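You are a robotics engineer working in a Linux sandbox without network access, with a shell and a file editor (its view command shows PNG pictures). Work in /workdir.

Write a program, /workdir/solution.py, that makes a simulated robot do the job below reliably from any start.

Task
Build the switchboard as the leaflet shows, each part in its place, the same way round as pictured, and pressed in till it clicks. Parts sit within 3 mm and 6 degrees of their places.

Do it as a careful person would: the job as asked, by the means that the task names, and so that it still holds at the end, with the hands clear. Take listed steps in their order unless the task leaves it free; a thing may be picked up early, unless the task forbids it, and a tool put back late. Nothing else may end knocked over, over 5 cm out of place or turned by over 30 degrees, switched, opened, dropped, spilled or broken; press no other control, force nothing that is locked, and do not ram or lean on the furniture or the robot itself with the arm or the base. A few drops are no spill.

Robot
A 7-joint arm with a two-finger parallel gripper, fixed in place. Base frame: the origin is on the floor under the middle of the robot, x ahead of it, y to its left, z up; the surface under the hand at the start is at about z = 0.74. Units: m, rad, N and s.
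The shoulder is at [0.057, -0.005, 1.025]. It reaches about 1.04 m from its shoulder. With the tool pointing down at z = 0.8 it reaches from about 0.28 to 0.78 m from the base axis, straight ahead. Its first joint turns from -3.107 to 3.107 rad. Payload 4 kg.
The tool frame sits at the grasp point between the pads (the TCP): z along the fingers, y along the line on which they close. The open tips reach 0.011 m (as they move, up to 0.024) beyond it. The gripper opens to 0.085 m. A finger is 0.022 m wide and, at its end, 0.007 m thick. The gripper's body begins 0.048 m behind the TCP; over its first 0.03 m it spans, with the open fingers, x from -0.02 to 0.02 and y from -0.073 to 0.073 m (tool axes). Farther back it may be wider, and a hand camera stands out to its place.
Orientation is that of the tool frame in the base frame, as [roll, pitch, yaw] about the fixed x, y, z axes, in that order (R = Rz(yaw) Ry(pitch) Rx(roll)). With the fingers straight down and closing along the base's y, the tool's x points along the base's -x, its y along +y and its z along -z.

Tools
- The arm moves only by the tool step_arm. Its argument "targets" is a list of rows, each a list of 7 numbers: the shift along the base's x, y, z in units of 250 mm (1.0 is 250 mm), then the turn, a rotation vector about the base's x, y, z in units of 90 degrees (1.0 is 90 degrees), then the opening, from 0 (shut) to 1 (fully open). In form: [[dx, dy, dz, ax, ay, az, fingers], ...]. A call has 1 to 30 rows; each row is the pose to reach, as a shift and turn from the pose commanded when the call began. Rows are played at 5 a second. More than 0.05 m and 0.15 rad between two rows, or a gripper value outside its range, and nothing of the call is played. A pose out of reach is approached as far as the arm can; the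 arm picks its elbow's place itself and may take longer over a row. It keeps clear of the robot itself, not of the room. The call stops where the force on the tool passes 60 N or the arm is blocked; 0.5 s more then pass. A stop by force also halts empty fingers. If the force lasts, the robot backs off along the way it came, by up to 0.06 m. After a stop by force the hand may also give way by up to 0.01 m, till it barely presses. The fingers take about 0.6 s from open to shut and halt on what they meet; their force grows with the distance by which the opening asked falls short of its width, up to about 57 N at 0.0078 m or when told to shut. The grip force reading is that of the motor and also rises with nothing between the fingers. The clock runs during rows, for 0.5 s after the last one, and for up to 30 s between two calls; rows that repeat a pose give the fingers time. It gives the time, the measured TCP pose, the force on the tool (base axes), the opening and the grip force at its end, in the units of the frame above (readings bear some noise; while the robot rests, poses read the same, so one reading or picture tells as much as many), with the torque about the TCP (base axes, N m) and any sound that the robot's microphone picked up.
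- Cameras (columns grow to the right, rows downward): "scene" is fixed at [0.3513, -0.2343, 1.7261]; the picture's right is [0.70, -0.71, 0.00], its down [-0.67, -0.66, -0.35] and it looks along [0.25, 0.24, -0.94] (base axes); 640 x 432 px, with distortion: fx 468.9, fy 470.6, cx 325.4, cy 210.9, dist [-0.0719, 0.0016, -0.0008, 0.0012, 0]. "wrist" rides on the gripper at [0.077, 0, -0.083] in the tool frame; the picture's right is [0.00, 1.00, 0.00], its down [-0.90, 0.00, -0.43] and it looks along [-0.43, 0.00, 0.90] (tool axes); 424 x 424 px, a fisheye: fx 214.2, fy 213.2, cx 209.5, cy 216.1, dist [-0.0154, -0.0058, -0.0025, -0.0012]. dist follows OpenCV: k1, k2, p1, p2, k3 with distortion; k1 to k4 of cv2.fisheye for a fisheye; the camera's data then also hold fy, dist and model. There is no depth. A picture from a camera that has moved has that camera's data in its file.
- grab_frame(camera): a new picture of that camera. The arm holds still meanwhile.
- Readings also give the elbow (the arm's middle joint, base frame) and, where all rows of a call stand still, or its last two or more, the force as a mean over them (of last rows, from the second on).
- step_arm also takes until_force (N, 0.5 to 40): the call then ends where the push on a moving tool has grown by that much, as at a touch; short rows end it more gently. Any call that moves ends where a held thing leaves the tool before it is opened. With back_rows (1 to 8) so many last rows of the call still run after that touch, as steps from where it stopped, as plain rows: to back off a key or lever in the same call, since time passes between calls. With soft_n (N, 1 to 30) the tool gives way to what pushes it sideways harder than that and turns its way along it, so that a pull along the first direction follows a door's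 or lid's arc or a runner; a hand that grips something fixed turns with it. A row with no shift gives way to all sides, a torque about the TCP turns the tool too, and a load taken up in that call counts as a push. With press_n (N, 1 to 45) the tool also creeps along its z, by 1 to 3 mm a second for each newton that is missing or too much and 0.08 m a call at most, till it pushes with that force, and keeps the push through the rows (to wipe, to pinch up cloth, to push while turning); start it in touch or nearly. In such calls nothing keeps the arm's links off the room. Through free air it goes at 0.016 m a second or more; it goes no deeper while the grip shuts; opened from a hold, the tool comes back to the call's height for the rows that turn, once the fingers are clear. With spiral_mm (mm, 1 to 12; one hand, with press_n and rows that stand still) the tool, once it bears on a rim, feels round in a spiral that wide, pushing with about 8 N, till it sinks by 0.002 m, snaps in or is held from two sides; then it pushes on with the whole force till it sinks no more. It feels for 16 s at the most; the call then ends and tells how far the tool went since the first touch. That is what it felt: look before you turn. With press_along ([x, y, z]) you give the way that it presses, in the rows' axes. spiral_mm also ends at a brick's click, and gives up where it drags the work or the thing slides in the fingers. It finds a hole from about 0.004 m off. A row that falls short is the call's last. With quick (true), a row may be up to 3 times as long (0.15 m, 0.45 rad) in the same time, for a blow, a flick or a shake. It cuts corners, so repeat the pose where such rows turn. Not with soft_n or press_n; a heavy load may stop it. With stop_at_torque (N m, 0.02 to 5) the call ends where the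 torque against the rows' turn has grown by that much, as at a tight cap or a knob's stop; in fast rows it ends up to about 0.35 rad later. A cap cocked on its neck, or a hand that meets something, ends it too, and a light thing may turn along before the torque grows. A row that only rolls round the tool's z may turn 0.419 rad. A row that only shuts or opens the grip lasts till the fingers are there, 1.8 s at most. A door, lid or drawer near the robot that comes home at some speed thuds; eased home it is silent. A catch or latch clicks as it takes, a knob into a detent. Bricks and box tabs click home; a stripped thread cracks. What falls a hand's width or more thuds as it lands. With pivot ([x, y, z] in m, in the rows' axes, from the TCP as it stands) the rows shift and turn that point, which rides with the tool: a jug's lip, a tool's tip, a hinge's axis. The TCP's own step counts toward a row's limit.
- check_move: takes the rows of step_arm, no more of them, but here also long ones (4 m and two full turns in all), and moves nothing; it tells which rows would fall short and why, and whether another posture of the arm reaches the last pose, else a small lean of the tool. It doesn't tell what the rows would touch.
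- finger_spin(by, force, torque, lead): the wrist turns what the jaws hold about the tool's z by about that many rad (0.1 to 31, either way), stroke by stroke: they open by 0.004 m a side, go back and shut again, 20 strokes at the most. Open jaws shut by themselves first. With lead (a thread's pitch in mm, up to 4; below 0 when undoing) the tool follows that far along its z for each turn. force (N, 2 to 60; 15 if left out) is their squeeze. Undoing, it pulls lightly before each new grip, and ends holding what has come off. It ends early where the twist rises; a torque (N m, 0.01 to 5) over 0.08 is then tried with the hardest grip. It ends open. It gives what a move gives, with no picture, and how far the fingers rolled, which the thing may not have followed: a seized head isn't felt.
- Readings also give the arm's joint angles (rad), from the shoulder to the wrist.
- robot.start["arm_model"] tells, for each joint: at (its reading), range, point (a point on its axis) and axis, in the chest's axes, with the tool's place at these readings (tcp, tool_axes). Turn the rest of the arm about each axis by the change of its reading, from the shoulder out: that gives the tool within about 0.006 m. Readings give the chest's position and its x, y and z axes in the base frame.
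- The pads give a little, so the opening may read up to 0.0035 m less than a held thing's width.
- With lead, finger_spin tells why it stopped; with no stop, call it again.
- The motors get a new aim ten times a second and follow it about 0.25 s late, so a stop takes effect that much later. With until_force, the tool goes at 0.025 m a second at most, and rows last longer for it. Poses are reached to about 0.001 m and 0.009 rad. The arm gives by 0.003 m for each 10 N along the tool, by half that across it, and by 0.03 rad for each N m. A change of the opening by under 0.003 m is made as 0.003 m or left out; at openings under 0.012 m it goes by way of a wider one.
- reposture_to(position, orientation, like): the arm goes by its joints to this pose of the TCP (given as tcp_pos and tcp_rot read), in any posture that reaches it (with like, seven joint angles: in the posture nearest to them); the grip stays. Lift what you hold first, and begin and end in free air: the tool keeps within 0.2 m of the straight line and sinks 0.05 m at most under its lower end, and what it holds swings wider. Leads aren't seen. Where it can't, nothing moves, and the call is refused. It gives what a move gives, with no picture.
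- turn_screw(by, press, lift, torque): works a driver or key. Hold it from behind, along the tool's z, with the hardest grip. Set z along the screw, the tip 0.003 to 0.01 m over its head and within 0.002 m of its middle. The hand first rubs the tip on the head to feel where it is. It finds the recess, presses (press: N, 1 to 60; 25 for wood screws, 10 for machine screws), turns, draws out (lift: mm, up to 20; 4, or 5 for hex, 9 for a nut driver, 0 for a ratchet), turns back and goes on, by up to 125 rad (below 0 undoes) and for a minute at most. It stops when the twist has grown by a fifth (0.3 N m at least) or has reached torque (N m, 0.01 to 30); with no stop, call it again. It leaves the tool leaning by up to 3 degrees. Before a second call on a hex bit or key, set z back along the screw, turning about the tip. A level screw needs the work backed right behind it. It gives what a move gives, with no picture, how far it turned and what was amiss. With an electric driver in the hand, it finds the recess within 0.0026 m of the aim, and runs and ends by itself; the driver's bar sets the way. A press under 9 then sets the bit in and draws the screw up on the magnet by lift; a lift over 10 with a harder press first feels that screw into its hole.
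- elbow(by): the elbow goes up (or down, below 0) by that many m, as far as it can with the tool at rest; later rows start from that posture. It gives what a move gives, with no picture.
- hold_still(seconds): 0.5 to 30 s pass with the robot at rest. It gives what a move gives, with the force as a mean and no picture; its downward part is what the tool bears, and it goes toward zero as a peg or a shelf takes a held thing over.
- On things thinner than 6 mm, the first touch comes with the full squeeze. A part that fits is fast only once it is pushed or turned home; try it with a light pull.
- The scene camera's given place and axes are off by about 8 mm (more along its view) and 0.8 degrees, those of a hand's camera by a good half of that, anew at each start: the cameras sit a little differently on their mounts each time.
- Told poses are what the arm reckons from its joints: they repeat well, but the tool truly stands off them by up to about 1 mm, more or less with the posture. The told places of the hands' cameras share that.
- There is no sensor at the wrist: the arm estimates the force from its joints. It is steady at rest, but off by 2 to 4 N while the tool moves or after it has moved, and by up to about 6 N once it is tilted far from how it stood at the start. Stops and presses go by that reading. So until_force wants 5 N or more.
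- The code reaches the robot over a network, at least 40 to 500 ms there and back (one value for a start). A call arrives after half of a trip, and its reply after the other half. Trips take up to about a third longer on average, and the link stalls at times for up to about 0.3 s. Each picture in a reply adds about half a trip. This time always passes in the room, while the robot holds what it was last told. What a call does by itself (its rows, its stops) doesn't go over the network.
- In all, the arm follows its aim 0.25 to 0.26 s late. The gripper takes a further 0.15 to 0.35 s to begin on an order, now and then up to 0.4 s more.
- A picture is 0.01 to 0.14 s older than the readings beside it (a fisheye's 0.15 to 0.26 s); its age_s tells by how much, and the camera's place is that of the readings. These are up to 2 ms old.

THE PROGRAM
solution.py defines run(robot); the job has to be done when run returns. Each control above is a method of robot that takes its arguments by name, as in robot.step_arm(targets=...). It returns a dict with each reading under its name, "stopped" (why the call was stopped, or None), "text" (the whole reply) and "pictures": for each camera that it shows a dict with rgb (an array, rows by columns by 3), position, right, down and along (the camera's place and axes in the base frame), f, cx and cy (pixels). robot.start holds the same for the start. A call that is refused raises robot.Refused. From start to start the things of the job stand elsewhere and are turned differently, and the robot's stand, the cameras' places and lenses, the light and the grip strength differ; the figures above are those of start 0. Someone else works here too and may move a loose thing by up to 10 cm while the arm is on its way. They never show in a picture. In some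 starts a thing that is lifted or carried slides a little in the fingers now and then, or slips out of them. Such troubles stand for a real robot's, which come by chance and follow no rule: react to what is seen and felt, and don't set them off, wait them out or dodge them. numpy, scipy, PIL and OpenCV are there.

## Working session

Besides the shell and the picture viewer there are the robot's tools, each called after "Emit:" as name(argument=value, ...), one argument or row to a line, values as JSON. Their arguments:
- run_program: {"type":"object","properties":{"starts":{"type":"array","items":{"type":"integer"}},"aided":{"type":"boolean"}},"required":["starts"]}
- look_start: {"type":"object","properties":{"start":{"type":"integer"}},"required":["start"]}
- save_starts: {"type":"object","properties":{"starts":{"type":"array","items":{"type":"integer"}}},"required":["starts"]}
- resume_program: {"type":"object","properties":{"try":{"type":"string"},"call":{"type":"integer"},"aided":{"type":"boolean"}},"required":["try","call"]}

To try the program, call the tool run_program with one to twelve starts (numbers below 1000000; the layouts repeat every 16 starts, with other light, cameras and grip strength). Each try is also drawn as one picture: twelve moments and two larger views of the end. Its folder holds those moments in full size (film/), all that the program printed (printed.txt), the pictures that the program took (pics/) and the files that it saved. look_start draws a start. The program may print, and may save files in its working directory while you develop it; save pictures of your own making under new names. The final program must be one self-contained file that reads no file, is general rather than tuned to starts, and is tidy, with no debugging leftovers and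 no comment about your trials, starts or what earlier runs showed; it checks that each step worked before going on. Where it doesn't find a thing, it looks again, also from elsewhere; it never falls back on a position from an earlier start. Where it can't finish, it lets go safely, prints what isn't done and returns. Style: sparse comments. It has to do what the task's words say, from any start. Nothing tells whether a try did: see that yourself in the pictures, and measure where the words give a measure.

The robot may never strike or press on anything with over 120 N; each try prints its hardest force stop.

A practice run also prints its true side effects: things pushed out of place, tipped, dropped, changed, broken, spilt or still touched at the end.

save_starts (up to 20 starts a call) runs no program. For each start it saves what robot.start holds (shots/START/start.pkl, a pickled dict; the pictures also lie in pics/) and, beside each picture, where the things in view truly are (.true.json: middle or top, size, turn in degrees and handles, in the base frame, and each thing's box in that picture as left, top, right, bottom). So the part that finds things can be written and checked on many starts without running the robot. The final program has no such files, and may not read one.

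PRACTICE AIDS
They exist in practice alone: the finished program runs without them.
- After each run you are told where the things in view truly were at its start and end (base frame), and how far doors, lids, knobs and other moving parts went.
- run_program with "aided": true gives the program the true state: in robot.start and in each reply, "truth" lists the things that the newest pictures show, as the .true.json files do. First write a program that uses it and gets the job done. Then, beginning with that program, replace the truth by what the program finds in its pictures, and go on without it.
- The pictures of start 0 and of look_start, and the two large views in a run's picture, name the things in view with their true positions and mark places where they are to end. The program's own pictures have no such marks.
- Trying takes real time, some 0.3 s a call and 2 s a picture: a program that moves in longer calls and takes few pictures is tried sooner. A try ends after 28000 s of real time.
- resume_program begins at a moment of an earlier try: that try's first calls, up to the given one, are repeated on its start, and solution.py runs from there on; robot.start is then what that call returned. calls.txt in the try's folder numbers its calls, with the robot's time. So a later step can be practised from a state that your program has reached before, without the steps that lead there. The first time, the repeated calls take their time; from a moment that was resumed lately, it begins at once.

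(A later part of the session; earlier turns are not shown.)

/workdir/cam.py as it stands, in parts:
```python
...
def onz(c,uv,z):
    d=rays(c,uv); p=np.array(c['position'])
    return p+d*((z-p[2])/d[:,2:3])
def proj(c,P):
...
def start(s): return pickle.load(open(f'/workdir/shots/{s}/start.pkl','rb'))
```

```bash
cd /workdir; ls runs/003_start0 runs/003_start0/pics | head -80; head -c 1500 runs/003_start0/printed.txt; cat runs/003_start0/calls.txt | head -10
```

```text
runs/003_start0:
calls.txt
film
film.png
leaf0.pkl
leaf1.pkl
leaf10.pkl
leaf11.pkl
leaf2.pkl
leaf3.pkl
leaf4.pkl
leaf5.pkl
leaf6.pkl
leaf7.pkl
leaf8.pkl
leaf9.pkl
part0.pkl
part1.pkl
part10.pkl
part11.pkl
part2.pkl
part3.pkl
part4.pkl
part5.pkl
part6.pkl
part7.pkl
part8.pkl
part9.pkl
pics
printed.txt
solution.py

runs/003_start0/pics:
000_scene.json
000_scene.png
000_wrist.json
000_wrist.png
003_wrist.json
003_wrist.png
006_wrist.json
006_wrist.png
008_wrist.json
008_wrist.png
010_wrist.json
010_wrist.png
013_wrist.json
013_wrist.png
015_wrist.json
015_wrist.png
017_wrist.json
017_wrist.png
020_wrist.json
020_wrist.png
022_wrist.json
022_wrist.png
024_wrist.json
024_wrist.png
027_wrist.json
027_wrist.png
029_wrist.json
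029_wrist.png
031_wrist.json
031_wrist.png
034_wrist.json
034_wrist.png
036_wrist.json
036_wrist.png
039_wrist.json
039_wrist.png
041_wrist.json
041_wrist.png
044_wrist.json
044_wrist.png
046_wrist.json
046_wrist.png
048_wrist.json
048_wrist.png
051_wrist.json
051_wrist.png
053_wrist.json
{'stopped': None, 'text': 'would fall short: row 1 (row 1: joint 4 at its end (1 is at the shoulder); short by 0.066 m and 0.0 rad; no clear posture reaches the last pose from here; it does with the tool turned by [0.367, -0.367, 0.0] rad about the base axes)', 'would fall short': 'row 1 (row 1: joint 4 at its end (1 is at the shoulder); short by 0.066 m and 0.0 rad; no clear posture reaches the last pose from here; it does with the tool turned by [0.367, -0.367, 0.0] rad about the base axes)', 'truth': [{'name': 'module frame', 'centre': [0.534, -0.011, 0.754], 'size': [0.175, 0.141, 0.008], 'yaw': -165.0, 'tilt': 0, 'foot_top_z': [0.75, 0.758]}, {'name': 'light switch module', 'centre': [0.723, 0.265, 0.751], 'size': [0.022, 0.044, 0.035], 'yaw': 113.0, 'tilt': 85, 'foot_top_z': [0.738, 0.763]}, {'name': 'light switch module', 'centre': [0.799, 0.324, 0.751], 'size': [0.022, 0.044, 0.035], 'yaw': -60.0, 'tilt': 85, 'foot_top_z': [0.738, 0.763]}, {'name': 'light switch module', 'centre': [0.748, -0.001, 0.751], 'size': [0.022, 0.044, 0.035], 'yaw': 137.0, 'tilt': 85, 'foot_top_z': [0.738, 0.763]}, {'name': 'light switch module', 'centre': [0.683, -0.248, 0.751], 'size': [0.022, 0.044, 0.035], 'yaw': -131.0, 'tilt': 85, 'foot_top_z': [0.738, 0.763]}, {'name': 'fan dimmer module', 'centre': [0.673, -0.157, 0.761], 'size': [0.044, 0.044, 0.042], 'yaw': -93.0, 'tilt': 0, 'foot_top_z': [0.74, 0.782]}, {'name': 'pilot lamp module', 'centre': [0.736, 0.189, 0.751], 'size': [0.022, 1 0.2 s check_move
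2 2.7 s step_arm
3 3.0 s grab_frame
4 5.2 s step_arm
5 5.5 s grab_frame
6 7.8 s step_arm
7 8.0 s grab_frame
8 9.7 s step_arm
9 9.9 s grab_frame
10 11.7 s step_arm
```

```bash
cd /workdir; python3 - <<'E'
from cam import *
def L(n): return pickle.load(open(f'runs/003_start0/{n}.pkl','rb'))['pictures']['wrist']
# rectify onto leaflet plane
a=np.radians(33)
def rect(c,u0,u1,v0,v1,res,a=a):
    us=np.arange(u0,u1,res); vs=np.arange(v1,v0,-res)
    V,U=np.meshgrid(vs,us,indexing='ij')
    P=np.stack([0.772+V*np.sin(a),0.265-U,0.74+V*np.cos(a)],-1)
    uv=proj(c,P).astype(np.float32)
    return cv2.remap(c['rgb'],uv[...,0],uv[...,1],cv2.INTER_LANCZOS4)[...,::-1]
def br(im): return np.clip(im*1.5,0,255).astype(np.uint8)
cv2.imwrite('v/a.png',br(np.hstack([rect(L('leaf1'),0.24,0.38,0.0,0.12,0.00017),rect(L('leaf2'),0.04,0.18,0.0,0.12,0.00017)])))
cv2.imwrite('v/b.png',br(np.hstack([rect(L(f'leaf{i}'),u,u+0.11,0.07,0.19,0.00027) for i,u in zip((3,4,5,6),(0,0.1,0.2,0.3))])))
cv2.imwrite('v/c.png',br(np.hstack([rect(L(f'leaf{i}'),u,u+0.11,0.16,0.28,0.00027) for i,u in zip((10,9,8,7),(0,0.1,0.2,0.3))])))
print(cv2.imread('v/a.png').shape)
cv2.imwrite('v/b.png',np.vstack([cv2.imread('v/c.png'),cv2.imread('v/b.png')]))
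E
```

```text
(706, 1648, 3)
```

View /workdir/v/a.png

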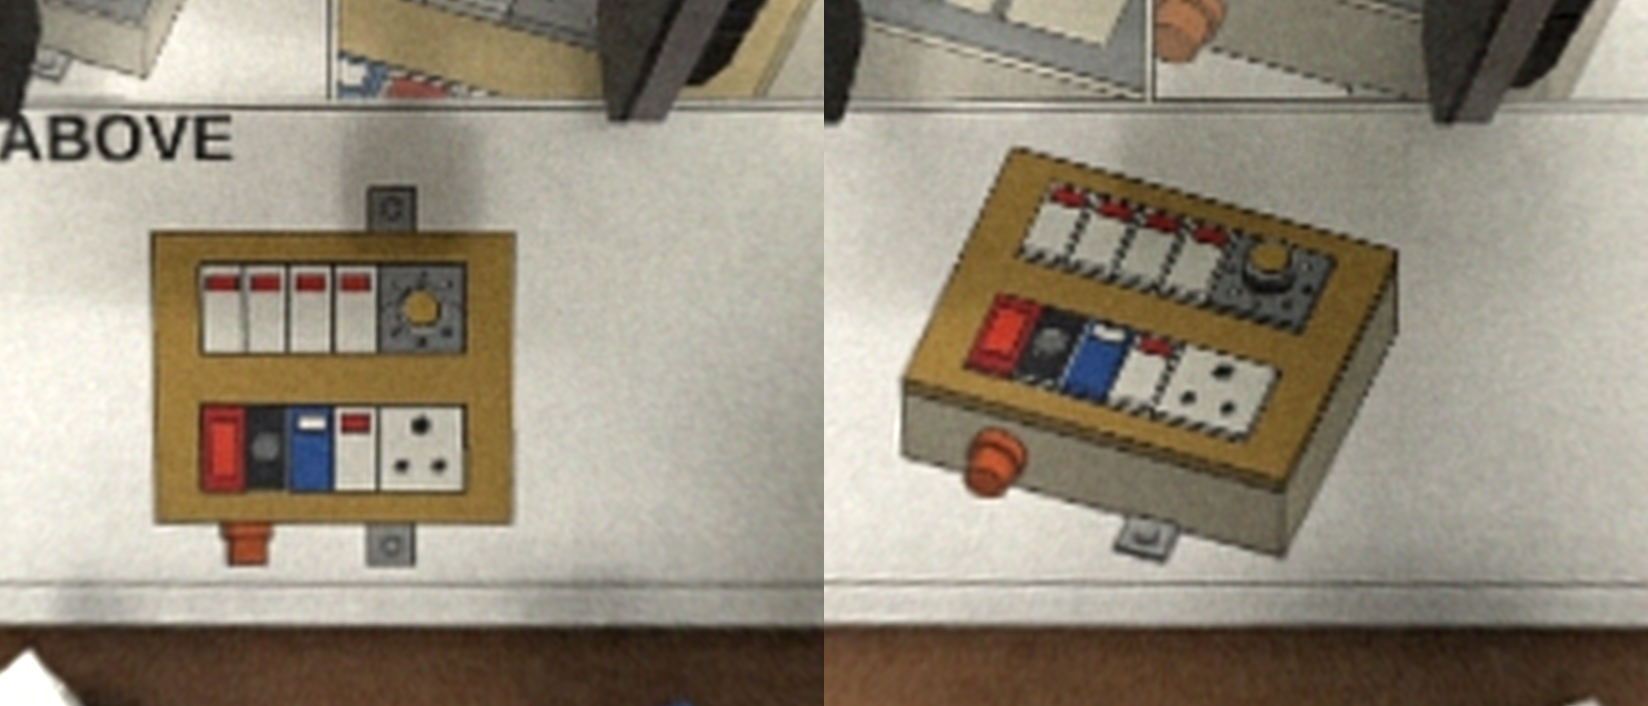

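View /workdir/v/b.png

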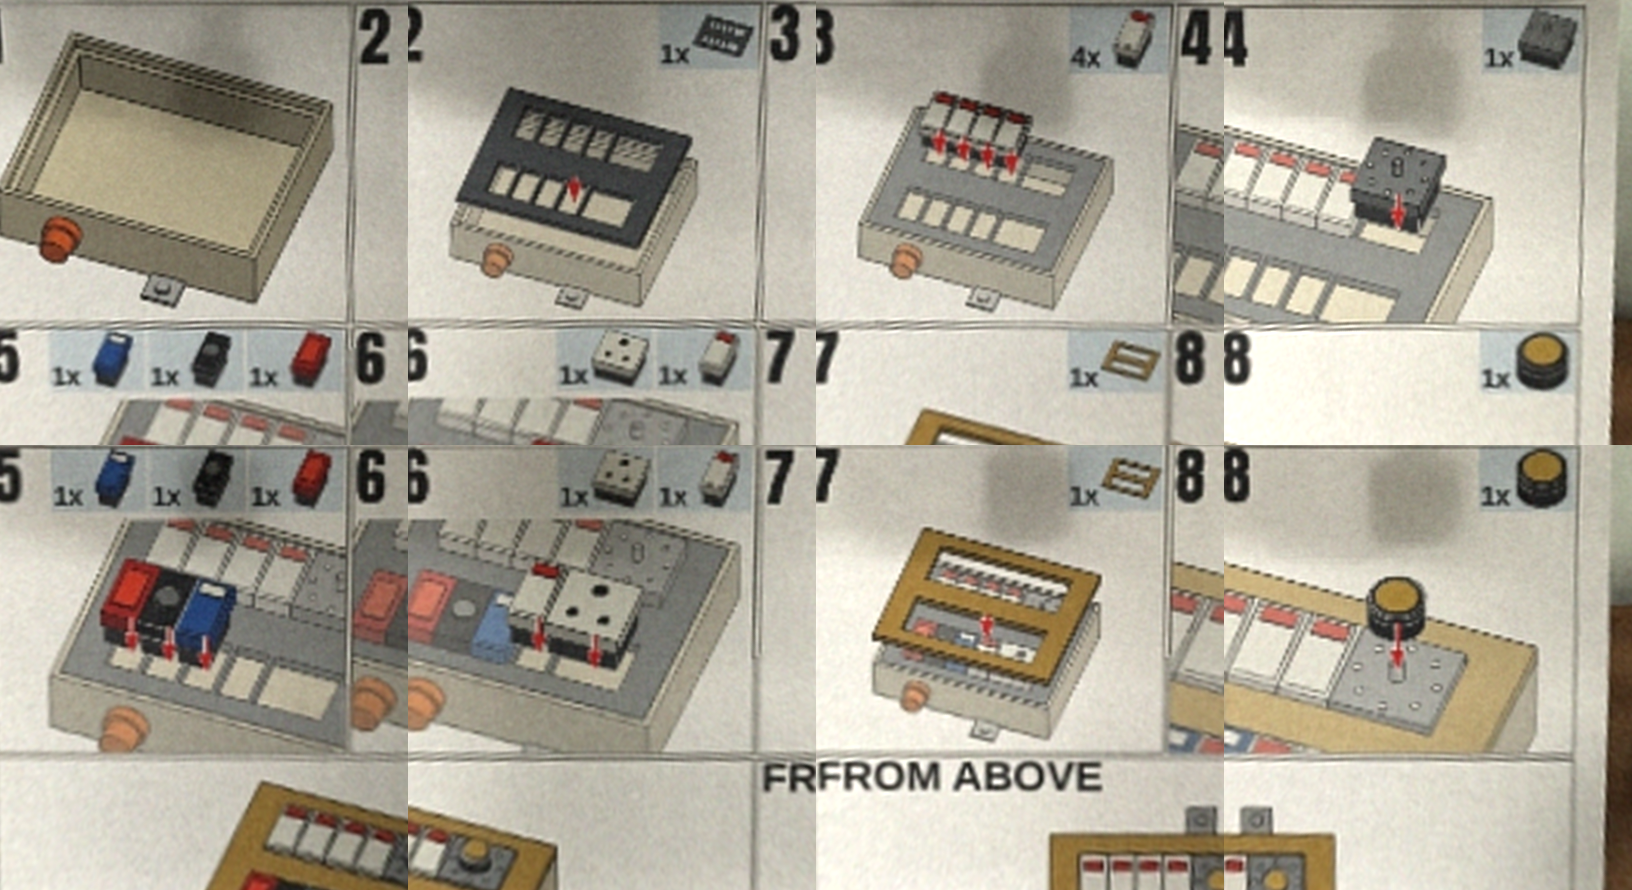

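```bash
cd /workdir; python3 - <<'E'
from cam import *
def L(n): return pickle.load(open(f'runs/003_start0/{n}.pkl','rb'))['pictures']['wrist']
def br(im): return np.clip((im/255.)**0.75*290,0,255).astype(np.uint8)
def f(n): return cv2.resize(br(L(n)['rgb'][::-1,::-1,::-1]),None,fx=1.9,fy=1.9,interpolation=cv2.INTER_CUBIC)
cv2.imwrite('v/a.png',np.vstack([np.hstack([f('part1'),f('part2')]),np.hstack([f('part3'),f('part4')])]))
def f(n): return cv2.resize(br(L(n)['rgb'][::-1,::-1,::-1][100:310,80:350]),None,fx=3,fy=3,interpolation=cv2.INTER_CUBIC)
cv2.imwrite('v/b.png',np.vstack([np.hstack([f('part5'),f('part7')]),np.hstack([f('part9'),f('part11')])]))
E
```

```text
(no output)
```

View /workdir/v/a.png

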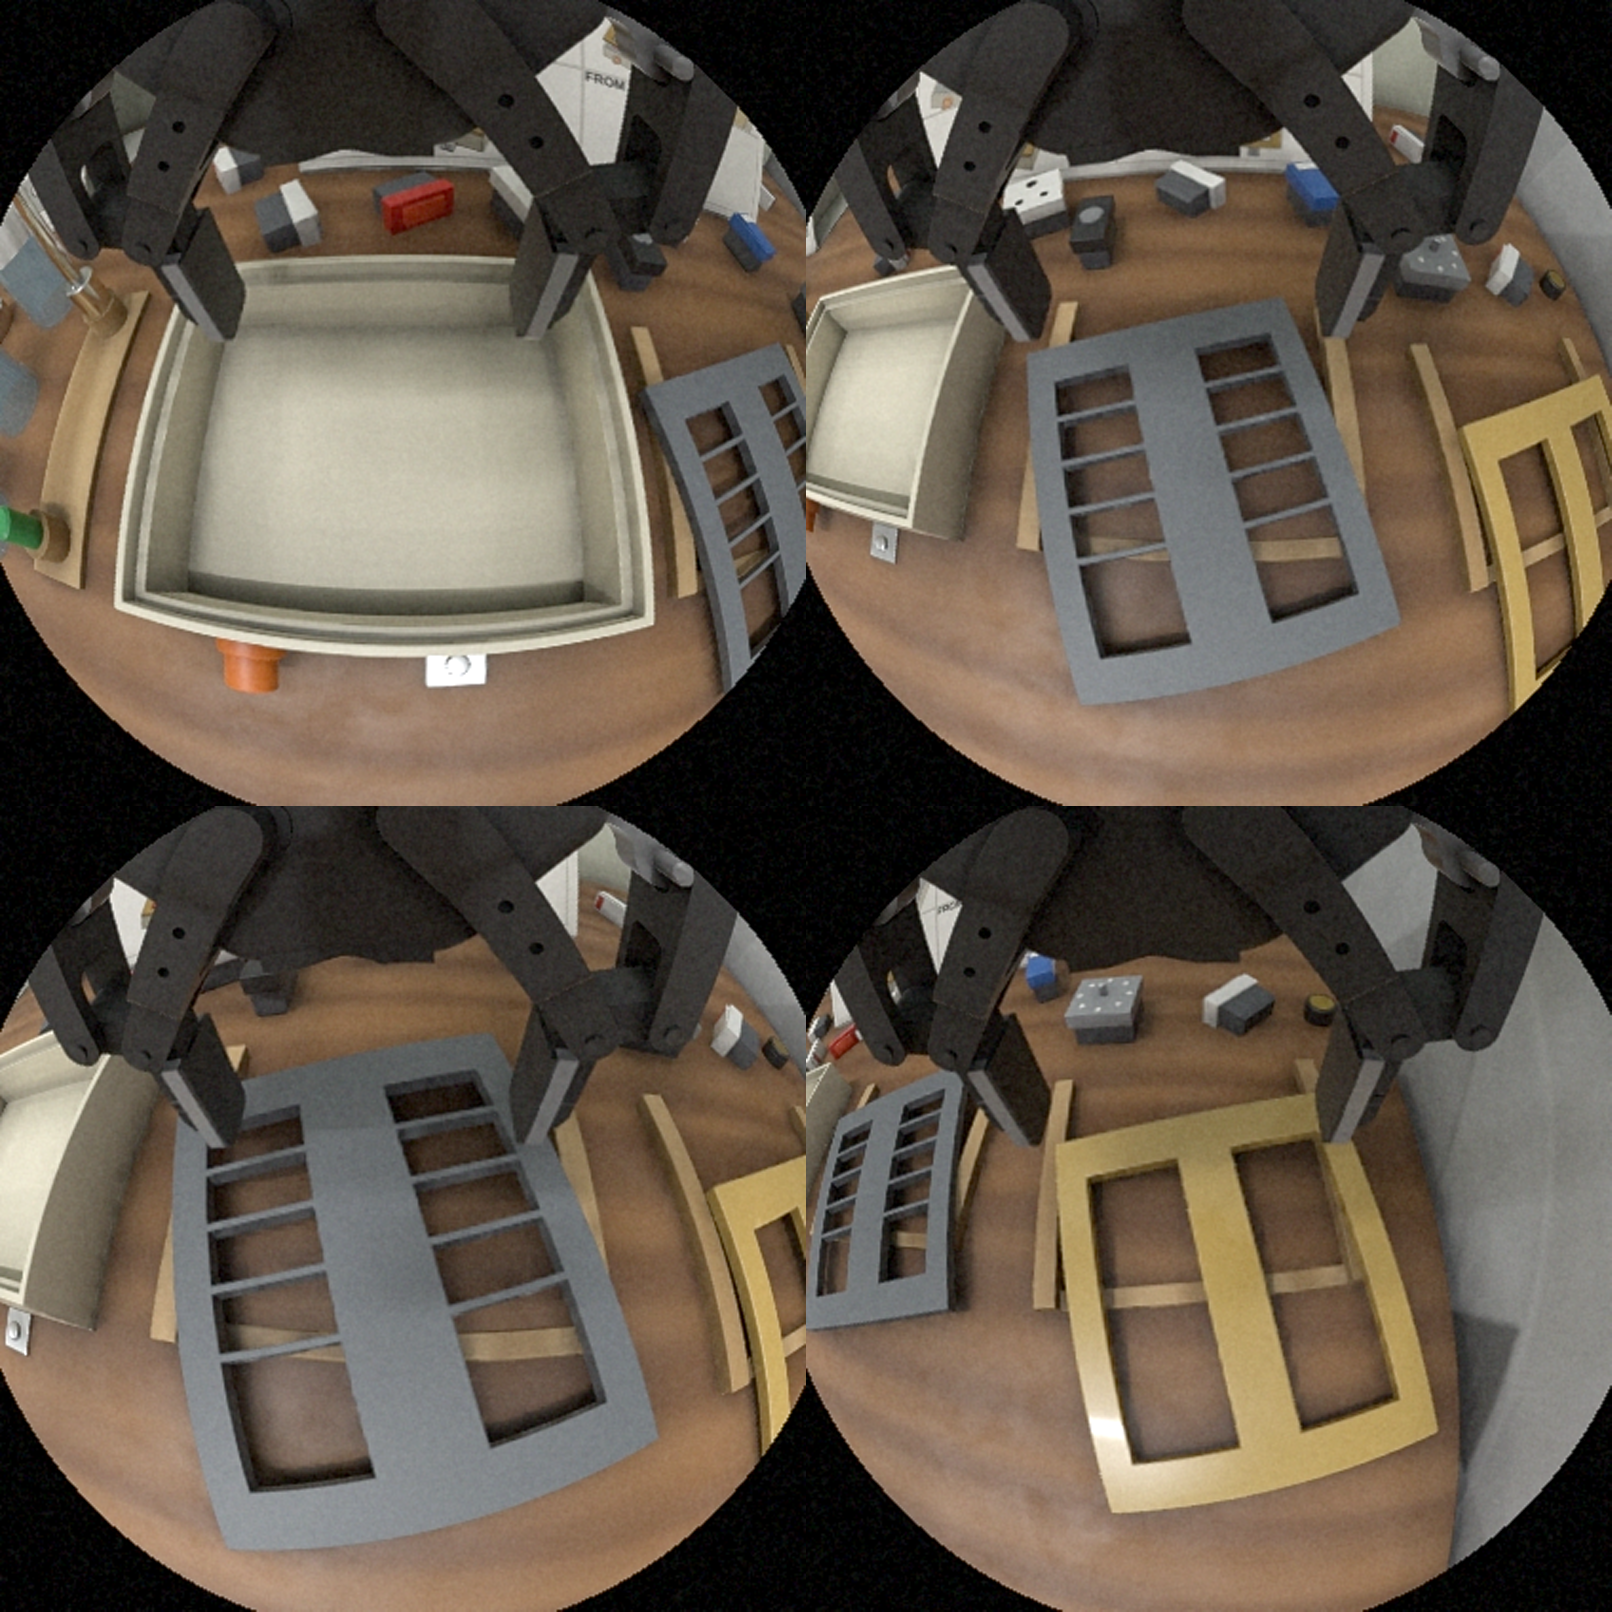

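View /workdir/v/b.png

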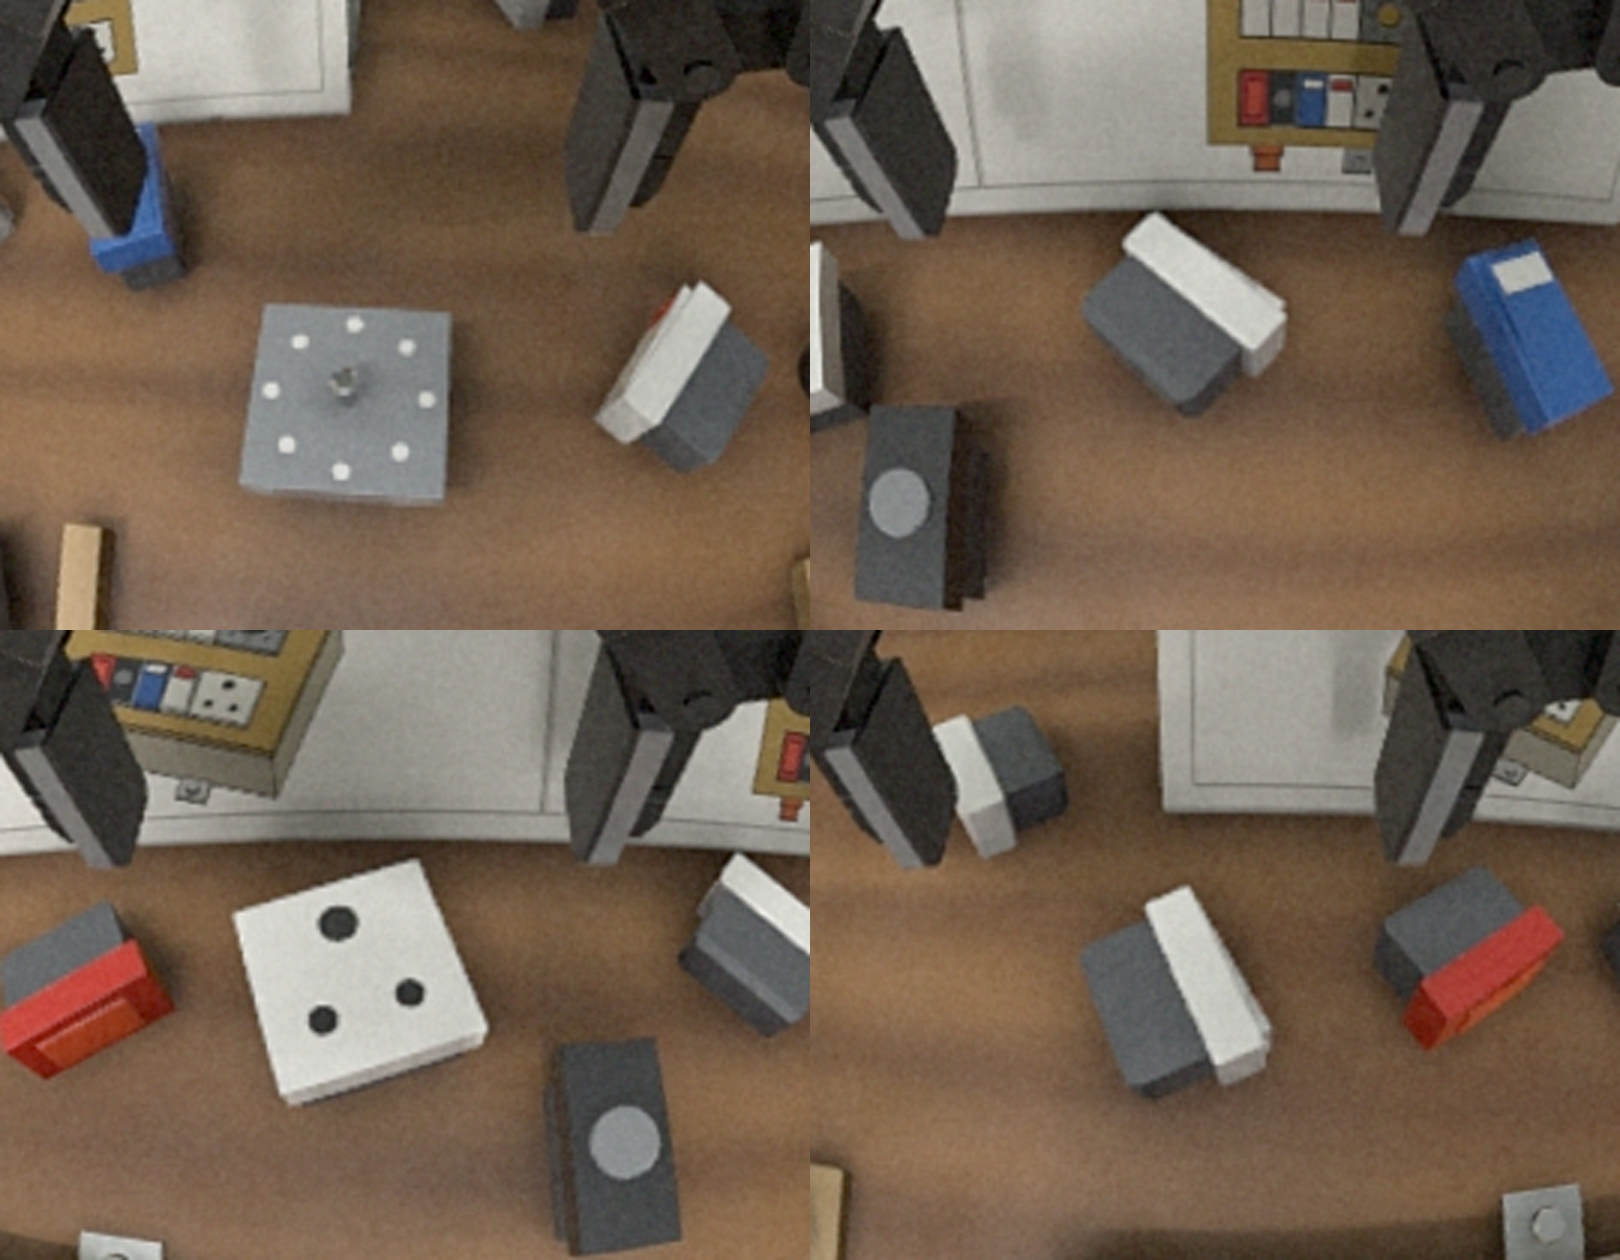

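```bash
cd /workdir; cat > util_head.py <<'E'
import numpy as np, pickle
from scipy.spatial.transform import Rotation as Rot
D = Rot.from_euler('xyz', [np.pi,0,np.pi])
def ori(yaw=0,tilt=0,roll=0): return Rot.from_euler('z',yaw,degrees=True)*Rot.from_euler('y',-tilt,degrees=True)*Rot.from_euler('x',roll,degrees=True)*D
class A:
    def __init__(s,robot):
        s.robot=robot; s.r=robot.start; s.g=1.0; s.log=[]
    @property
    def p(s): return np.array(s.r['tcp_pos'])
    @property
    def R(s): return Rot.from_euler('xyz',s.r['tcp_rot'])
    def go(s,p,R=None,g=None,v=0.04,quiet=False,**kw):
        p=np.array(p,float); R=s.R if R is None else R
        if g is not None: s.g=g
        d=p-s.p; rv=(R*s.R.inv()).as_rotvec()
        n=int(max(1,np.ceil(np.linalg.norm(d)/v),np.ceil(np.linalg.norm(rv)/0.13)))
        rows=[list(d*k/n/0.25)+list(rv*k/n/(np.pi/2))+[s.g] for k in range(1,n+1)]
        s.r=s.robot.step_arm(targets=rows+([] if kw else [rows[-1]]),**kw)
        if not quiet: print('go',p.round(4),'err mm',((s.p-p)*1e3).round(1),'deg',np.degrees((s.R*R.inv()).as_rotvec()).round(2),'q',s.r['joint angles'],'F',s.r['wrist_force'],'w',s.r['grip_width'],s.r['stopped'])
        return s.r
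    def shot(s,name,cam='wrist'):
        r=s.robot.grab_frame(camera=cam)
        s.log.append(dict(name=name,cam=cam,pic=r['pictures'][cam],state={k:v for k,v in s.r.items() if k not in('pictures','truth')},truth=r.get('truth')))
    def save(s): pickle.dump(s.log,open('log.pkl','wb'))
E
cat util_head.py > solution.py; cat >> solution.py <<'E'
def run(robot):
    a=A(robot)
    r=robot.reposture_to(position=[0.45,0.1,1.0],orientation=[np.pi,0,np.pi],like=[-0.2,0.3,0,1.5,0,1.3,1.4]); a.r=r; print(r['text'])
    c=np.array([0.565,0.205,0.785])
    def view(c,yaw,tilt,dist,name):
        R=ori(yaw,tilt)
        cam=np.array([0.077,0,-0.083]); al=np.array([-0.25,0,0.968])
        a.go(c-R.apply(cam+al*dist),R); a.shot(name)
    for yaw,tilt,d in [(0,0,0.2),(0,-15,0.16),(0,20,0.2),(60,0,0.18),(0,0,0.15),(-45,10,0.2),(-90,0,0.16),(-90,15,0.2),(-135,0,0.2),(-180,0,0.16),(-180,15,0.2),(-225,0,0.2)]:
        view(c,yaw,tilt,d,'box')
    c=np.array([0.534,-0.011,0.758])
    for yaw,tilt,d in [(-165,0,0.17),(-165,20,0.16),(-75,0,0.17),(-75,20,0.16),(15,0,0.16),(15,-12,0.14),(15,25,0.15)]:
        view(c,yaw,tilt,d,'frame')
    c=np.array([0.486,-0.24,0.758])
    for yaw,tilt,d in [(12,0,0.2),(12,-12,0.15),(12,25,0.16),(-70,20,0.2),(-70,20,0.16)]:
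        view(c,yaw,tilt,d,'cover')
    a.go([0.6,-0.1,0.9],ori(0))
    for c,name,vs in [([0.673,-0.157,0.765],'dimmer',[(0,0,0.14),(0,25,0.14),(-45,25,0.14),(-90,25,0.14),(40,15,0.15)]),([0.683,-0.248,0.75],'switch',[(0,0,0.14),(-40,25,0.14),(-80,25,0.14)]),([0.687,-0.307,0.75],'knob',[(-50,30,0.15),(-85,30,0.15)]),([0.71,0.08,0.76],'socket',[(0,0,0.15),(0,25,0.15),(-60,25,0.15),(50,25,0.15)]),([0.73,0.23,0.75],'lamp',[(0,0,0.14),(30,20,0.14),(-50,20,0.15)]),([0.74,-0.05,0.755],'bell',[(0,0,0.14),(-50,25,0.15),(40,25,0.15)])]:
        a.go(a.p+[0,0,0.04],quiet=True)
        for yaw,tilt,d in vs: view(np.array(c),yaw,tilt,d,name)
    a.go([0.4,0.1,0.9],ori(0))
    for g in (1,0.75,0.6,0.45,0.3,0.15,0):
        a.go([0.38,0.1,0.775],ori(0),g=g); a.go(a.p); a.shot('finger')
        r=a.go([0.38,0.1,0.74],until_force=6); 
        a.r=robot.hold_still(seconds=0.5); print('touch',g,a.r['tcp_pos'],a.r['wrist_force'],a.r['grip_width'],a.r['grasp_force'])
        if g==1: print(r['text'])
        a.go(a.p+[0,0,0.02],quiet=True)
    a.go([0.5,0.0,1.1],ori(0),g=1)
    cp=np.array(robot.start['pictures']['scene']['position'])
    for yaw,tilt,g in [(0,75,1),(0,75,0.6),(0,75,0.0),(-45,75,1)]:
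        a.go([0.72,-0.05,1.25],ori(yaw,tilt),g=g); a.shot('hand','scene')
    for g in (1,0.6):
        a.go([0.72,-0.05,1.25],ori(0,75)*Rot.from_euler('z',90,degrees=True),g=g); a.shot('hand','scene')
    a.go([0.72,-0.05,1.25],ori(0,75)*Rot.from_euler('z',175,degrees=True),g=g); a.shot('hand','scene')
    a.save()
E
```

```text
(no output)
```

Emit:
run_program(
  starts=[0],
  aided=true,
)

```text
start 0: the program ran to its end; ended at 214 s after 154 calls; force stops 0; side effects: none; picture: runs/004_start0/film.png
truly, at the start (base frame, m): module frame middle [0.534, -0.011, 0.754], turned -165.0 degrees; light switch module middle [0.723, 0.265, 0.751], turned 113.0 degrees; light switch module middle [0.799, 0.324, 0.751], turned -60.0 degrees; light switch module middle [0.748, -0.001, 0.751], turned 137.0 degrees; light switch module middle [0.683, -0.248, 0.751], turned -131.0 degrees; fan dimmer module middle [0.673, -0.157, 0.761], turned -93.0 degrees; pilot lamp module middle [0.736, 0.189, 0.751], turned 31.0 degrees; fuse module middle [0.693, 0.056, 0.757], turned -88.0 degrees; bell push module middle [0.736, -0.088, 0.757], turned -72.0 degrees; light switch module middle [0.867, -0.223, 0.751], turned -71.0 degrees; socket module middle [0.732, 0.111, 0.756], turned -71.0 degrees; dimmer knob middle [0.687, -0.307, 0.747], turned -91.0 degrees; cover plate middle [0.486, -0.24, 0.752], turned 12.0 degrees; plate rest middle [0.572, -0.01, 0.745], turned -90.0 degrees; inlet elbow middle [0.517, 0.382, 0.77], turned -90.0 degrees
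truly, at the end (base frame, m): module frame middle [0.534, -0.011, 0.754], turned -165.0 degrees; light switch module middle [0.723, 0.265, 0.751], turned 113.0 degrees; light switch module middle [0.799, 0.324, 0.751], turned -60.0 degrees; light switch module middle [0.748, -0.001, 0.751], turned 137.0 degrees; light switch module middle [0.683, -0.248, 0.751], turned -131.0 degrees; fan dimmer module middle [0.673, -0.157, 0.761], turned -93.0 degrees; fuse module middle [0.693, 0.056, 0.757], turned -88.0 degrees; bell push module middle [0.736, -0.088, 0.757], turned -72.0 degrees; light switch module middle [0.867, -0.223, 0.751], turned -71.0 degrees; socket module middle [0.732, 0.111, 0.756], turned -71.0 degrees; dimmer knob middle [0.687, -0.307, 0.747], turned -91.0 degrees; cover plate middle [0.486, -0.24, 0.752], turned 12.0 degrees
q [-0.508, 1.223, -1.435, 2.196, 1.36, 1.26, 1.508] F [-1.1, -0.7, -0.4] w 0.0133 None
go [0.3794 0.1006 0.7749] err mm [ 0.1 -0.2  0.2] deg [0. 0. 0.] q [-0.51, 1.223, -1.435, 2.196, 1.36, 1.26, 1.508] F [-1.1, -0.5, -0.5] w 0.0133 None
go [0.38 0.1  0.74] err mm [ 0.2  0.2 24.2] deg [-0.11  0.   -0.  ] q [-0.503, 1.241, -1.405, 2.199, 1.391, 1.246, 1.497] F [0.2, -0.5, 1.7] w 0.0133 stopped in row 1: the force on the tool changed by as much as was asked; the commanded pose now lies on the row's line, as far along as the tool got
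touch 0.15 [0.3802, 0.1001, 0.7642] [0.1, -0.4, 1.6] 0.0133 0.1
go [0.38  0.1   0.775] err mm [0.2 0.2 0.1] deg [-0.21  0.29 -0.21] q [-0.503, 1.213, -1.422, 2.185, 1.347, 1.253, 1.518] F [-0.9, -1.3, 1.4] w 0.0 None
go [0.3802 0.1002 0.7751] err mm [0.1 0.  0. ] deg [0. 0. 0.] q [-0.503, 1.213, -1.422, 2.185, 1.347, 1.253, 1.518] F [-0.8, -1.3, 1.4] w 0.0 None
go [0.38 0.1  0.74] err mm [ 0.   0.  23.9] deg [0. 0. 0.] q [-0.494, 1.23, -1.393, 2.192, 1.381, 1.237, 1.503] F [0.6, -3.2, 1.0] w 0.0 stopped in row 1: the force on the tool changed by as much as was asked; the commanded pose now lies on the row's line, as far along as the tool got
touch 0 [0.3801, 0.1003, 0.7639] [0.8, -2.8, 0.3] 0.0 42.6
go [0.5 0.  1.1] err mm [-0.1 -0.3  0.2] deg [0.09 0.   0.21] q [-0.717, 0.791, -1.66, 1.293, 0.822, 1.827, 2.429] F [0.2, -2.8, -0.2] w 0.0851 None
go [ 0.72 -0.05  1.25] err mm [ 0.   0.  -0.3] deg [-0.05 -0.    0.01] q [-1.079, 0.742, -1.686, 1.731, 1.951, 0.712, 1.819] F [-0.4, 0.7, -1.2] w 0.0851 None
go [ 0.72 -0.05  1.25] err mm [ 0.3  0.  -0.6] deg [-0.02 -0.   -0.05] q [-1.077, 0.742, -1.684, 1.731, 1.953, 0.712, 1.817] F [-1.3, 0.8, -1.2] w 0.0513 None
go [ 0.72 -0.05  1.25] err mm [ 0.7 -0.4  0.6] deg [-0.02  0.11 -0.05] q [-1.079, 0.74, -1.686, 1.73, 1.948, 0.712, 1.822] F [-0.9, -0.2, -0.4] w 0.0 None
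go [ 0.72 -0.05  1.25] err mm [-0.6  0.8 -0.1] deg [-0.02 -0.14 -0.22] q [-0.269, 0.679, -1.161, 1.374, 1.922, 1.621, 1.459] F [1.9, -2.4, -3.3] w 0.0851 None
go [ 0.72 -0.05  1.25] err mm [-0.7 -0.6 -0.1] deg [-0.29 -0.32  0.07] q [-1.023, 0.923, -1.869, 1.74, 2.023, 0.941, 0.37] F [0.5, 0.8, -1.8] w 0.0851 None
go [ 0.72 -0.05  1.25] err mm [ 0.3  0.2 -0.3] deg [-0.    0.08  0.07] q [-1.018, 0.922, -1.868, 1.731, 2.011, 0.941, 0.375] F [0.5, -0.9, -1.5] w 0.0513 None
go [ 0.72 -0.05  1.25] err mm [ 0.7 -0.5  0.3] deg [ 0.38  0.31 -0.01] q [-0.89, 1.145, -2.105, 1.728, 2.126, 1.243, -0.941] F [1.2, 1.4, -0.7] w 0.0513 None
```

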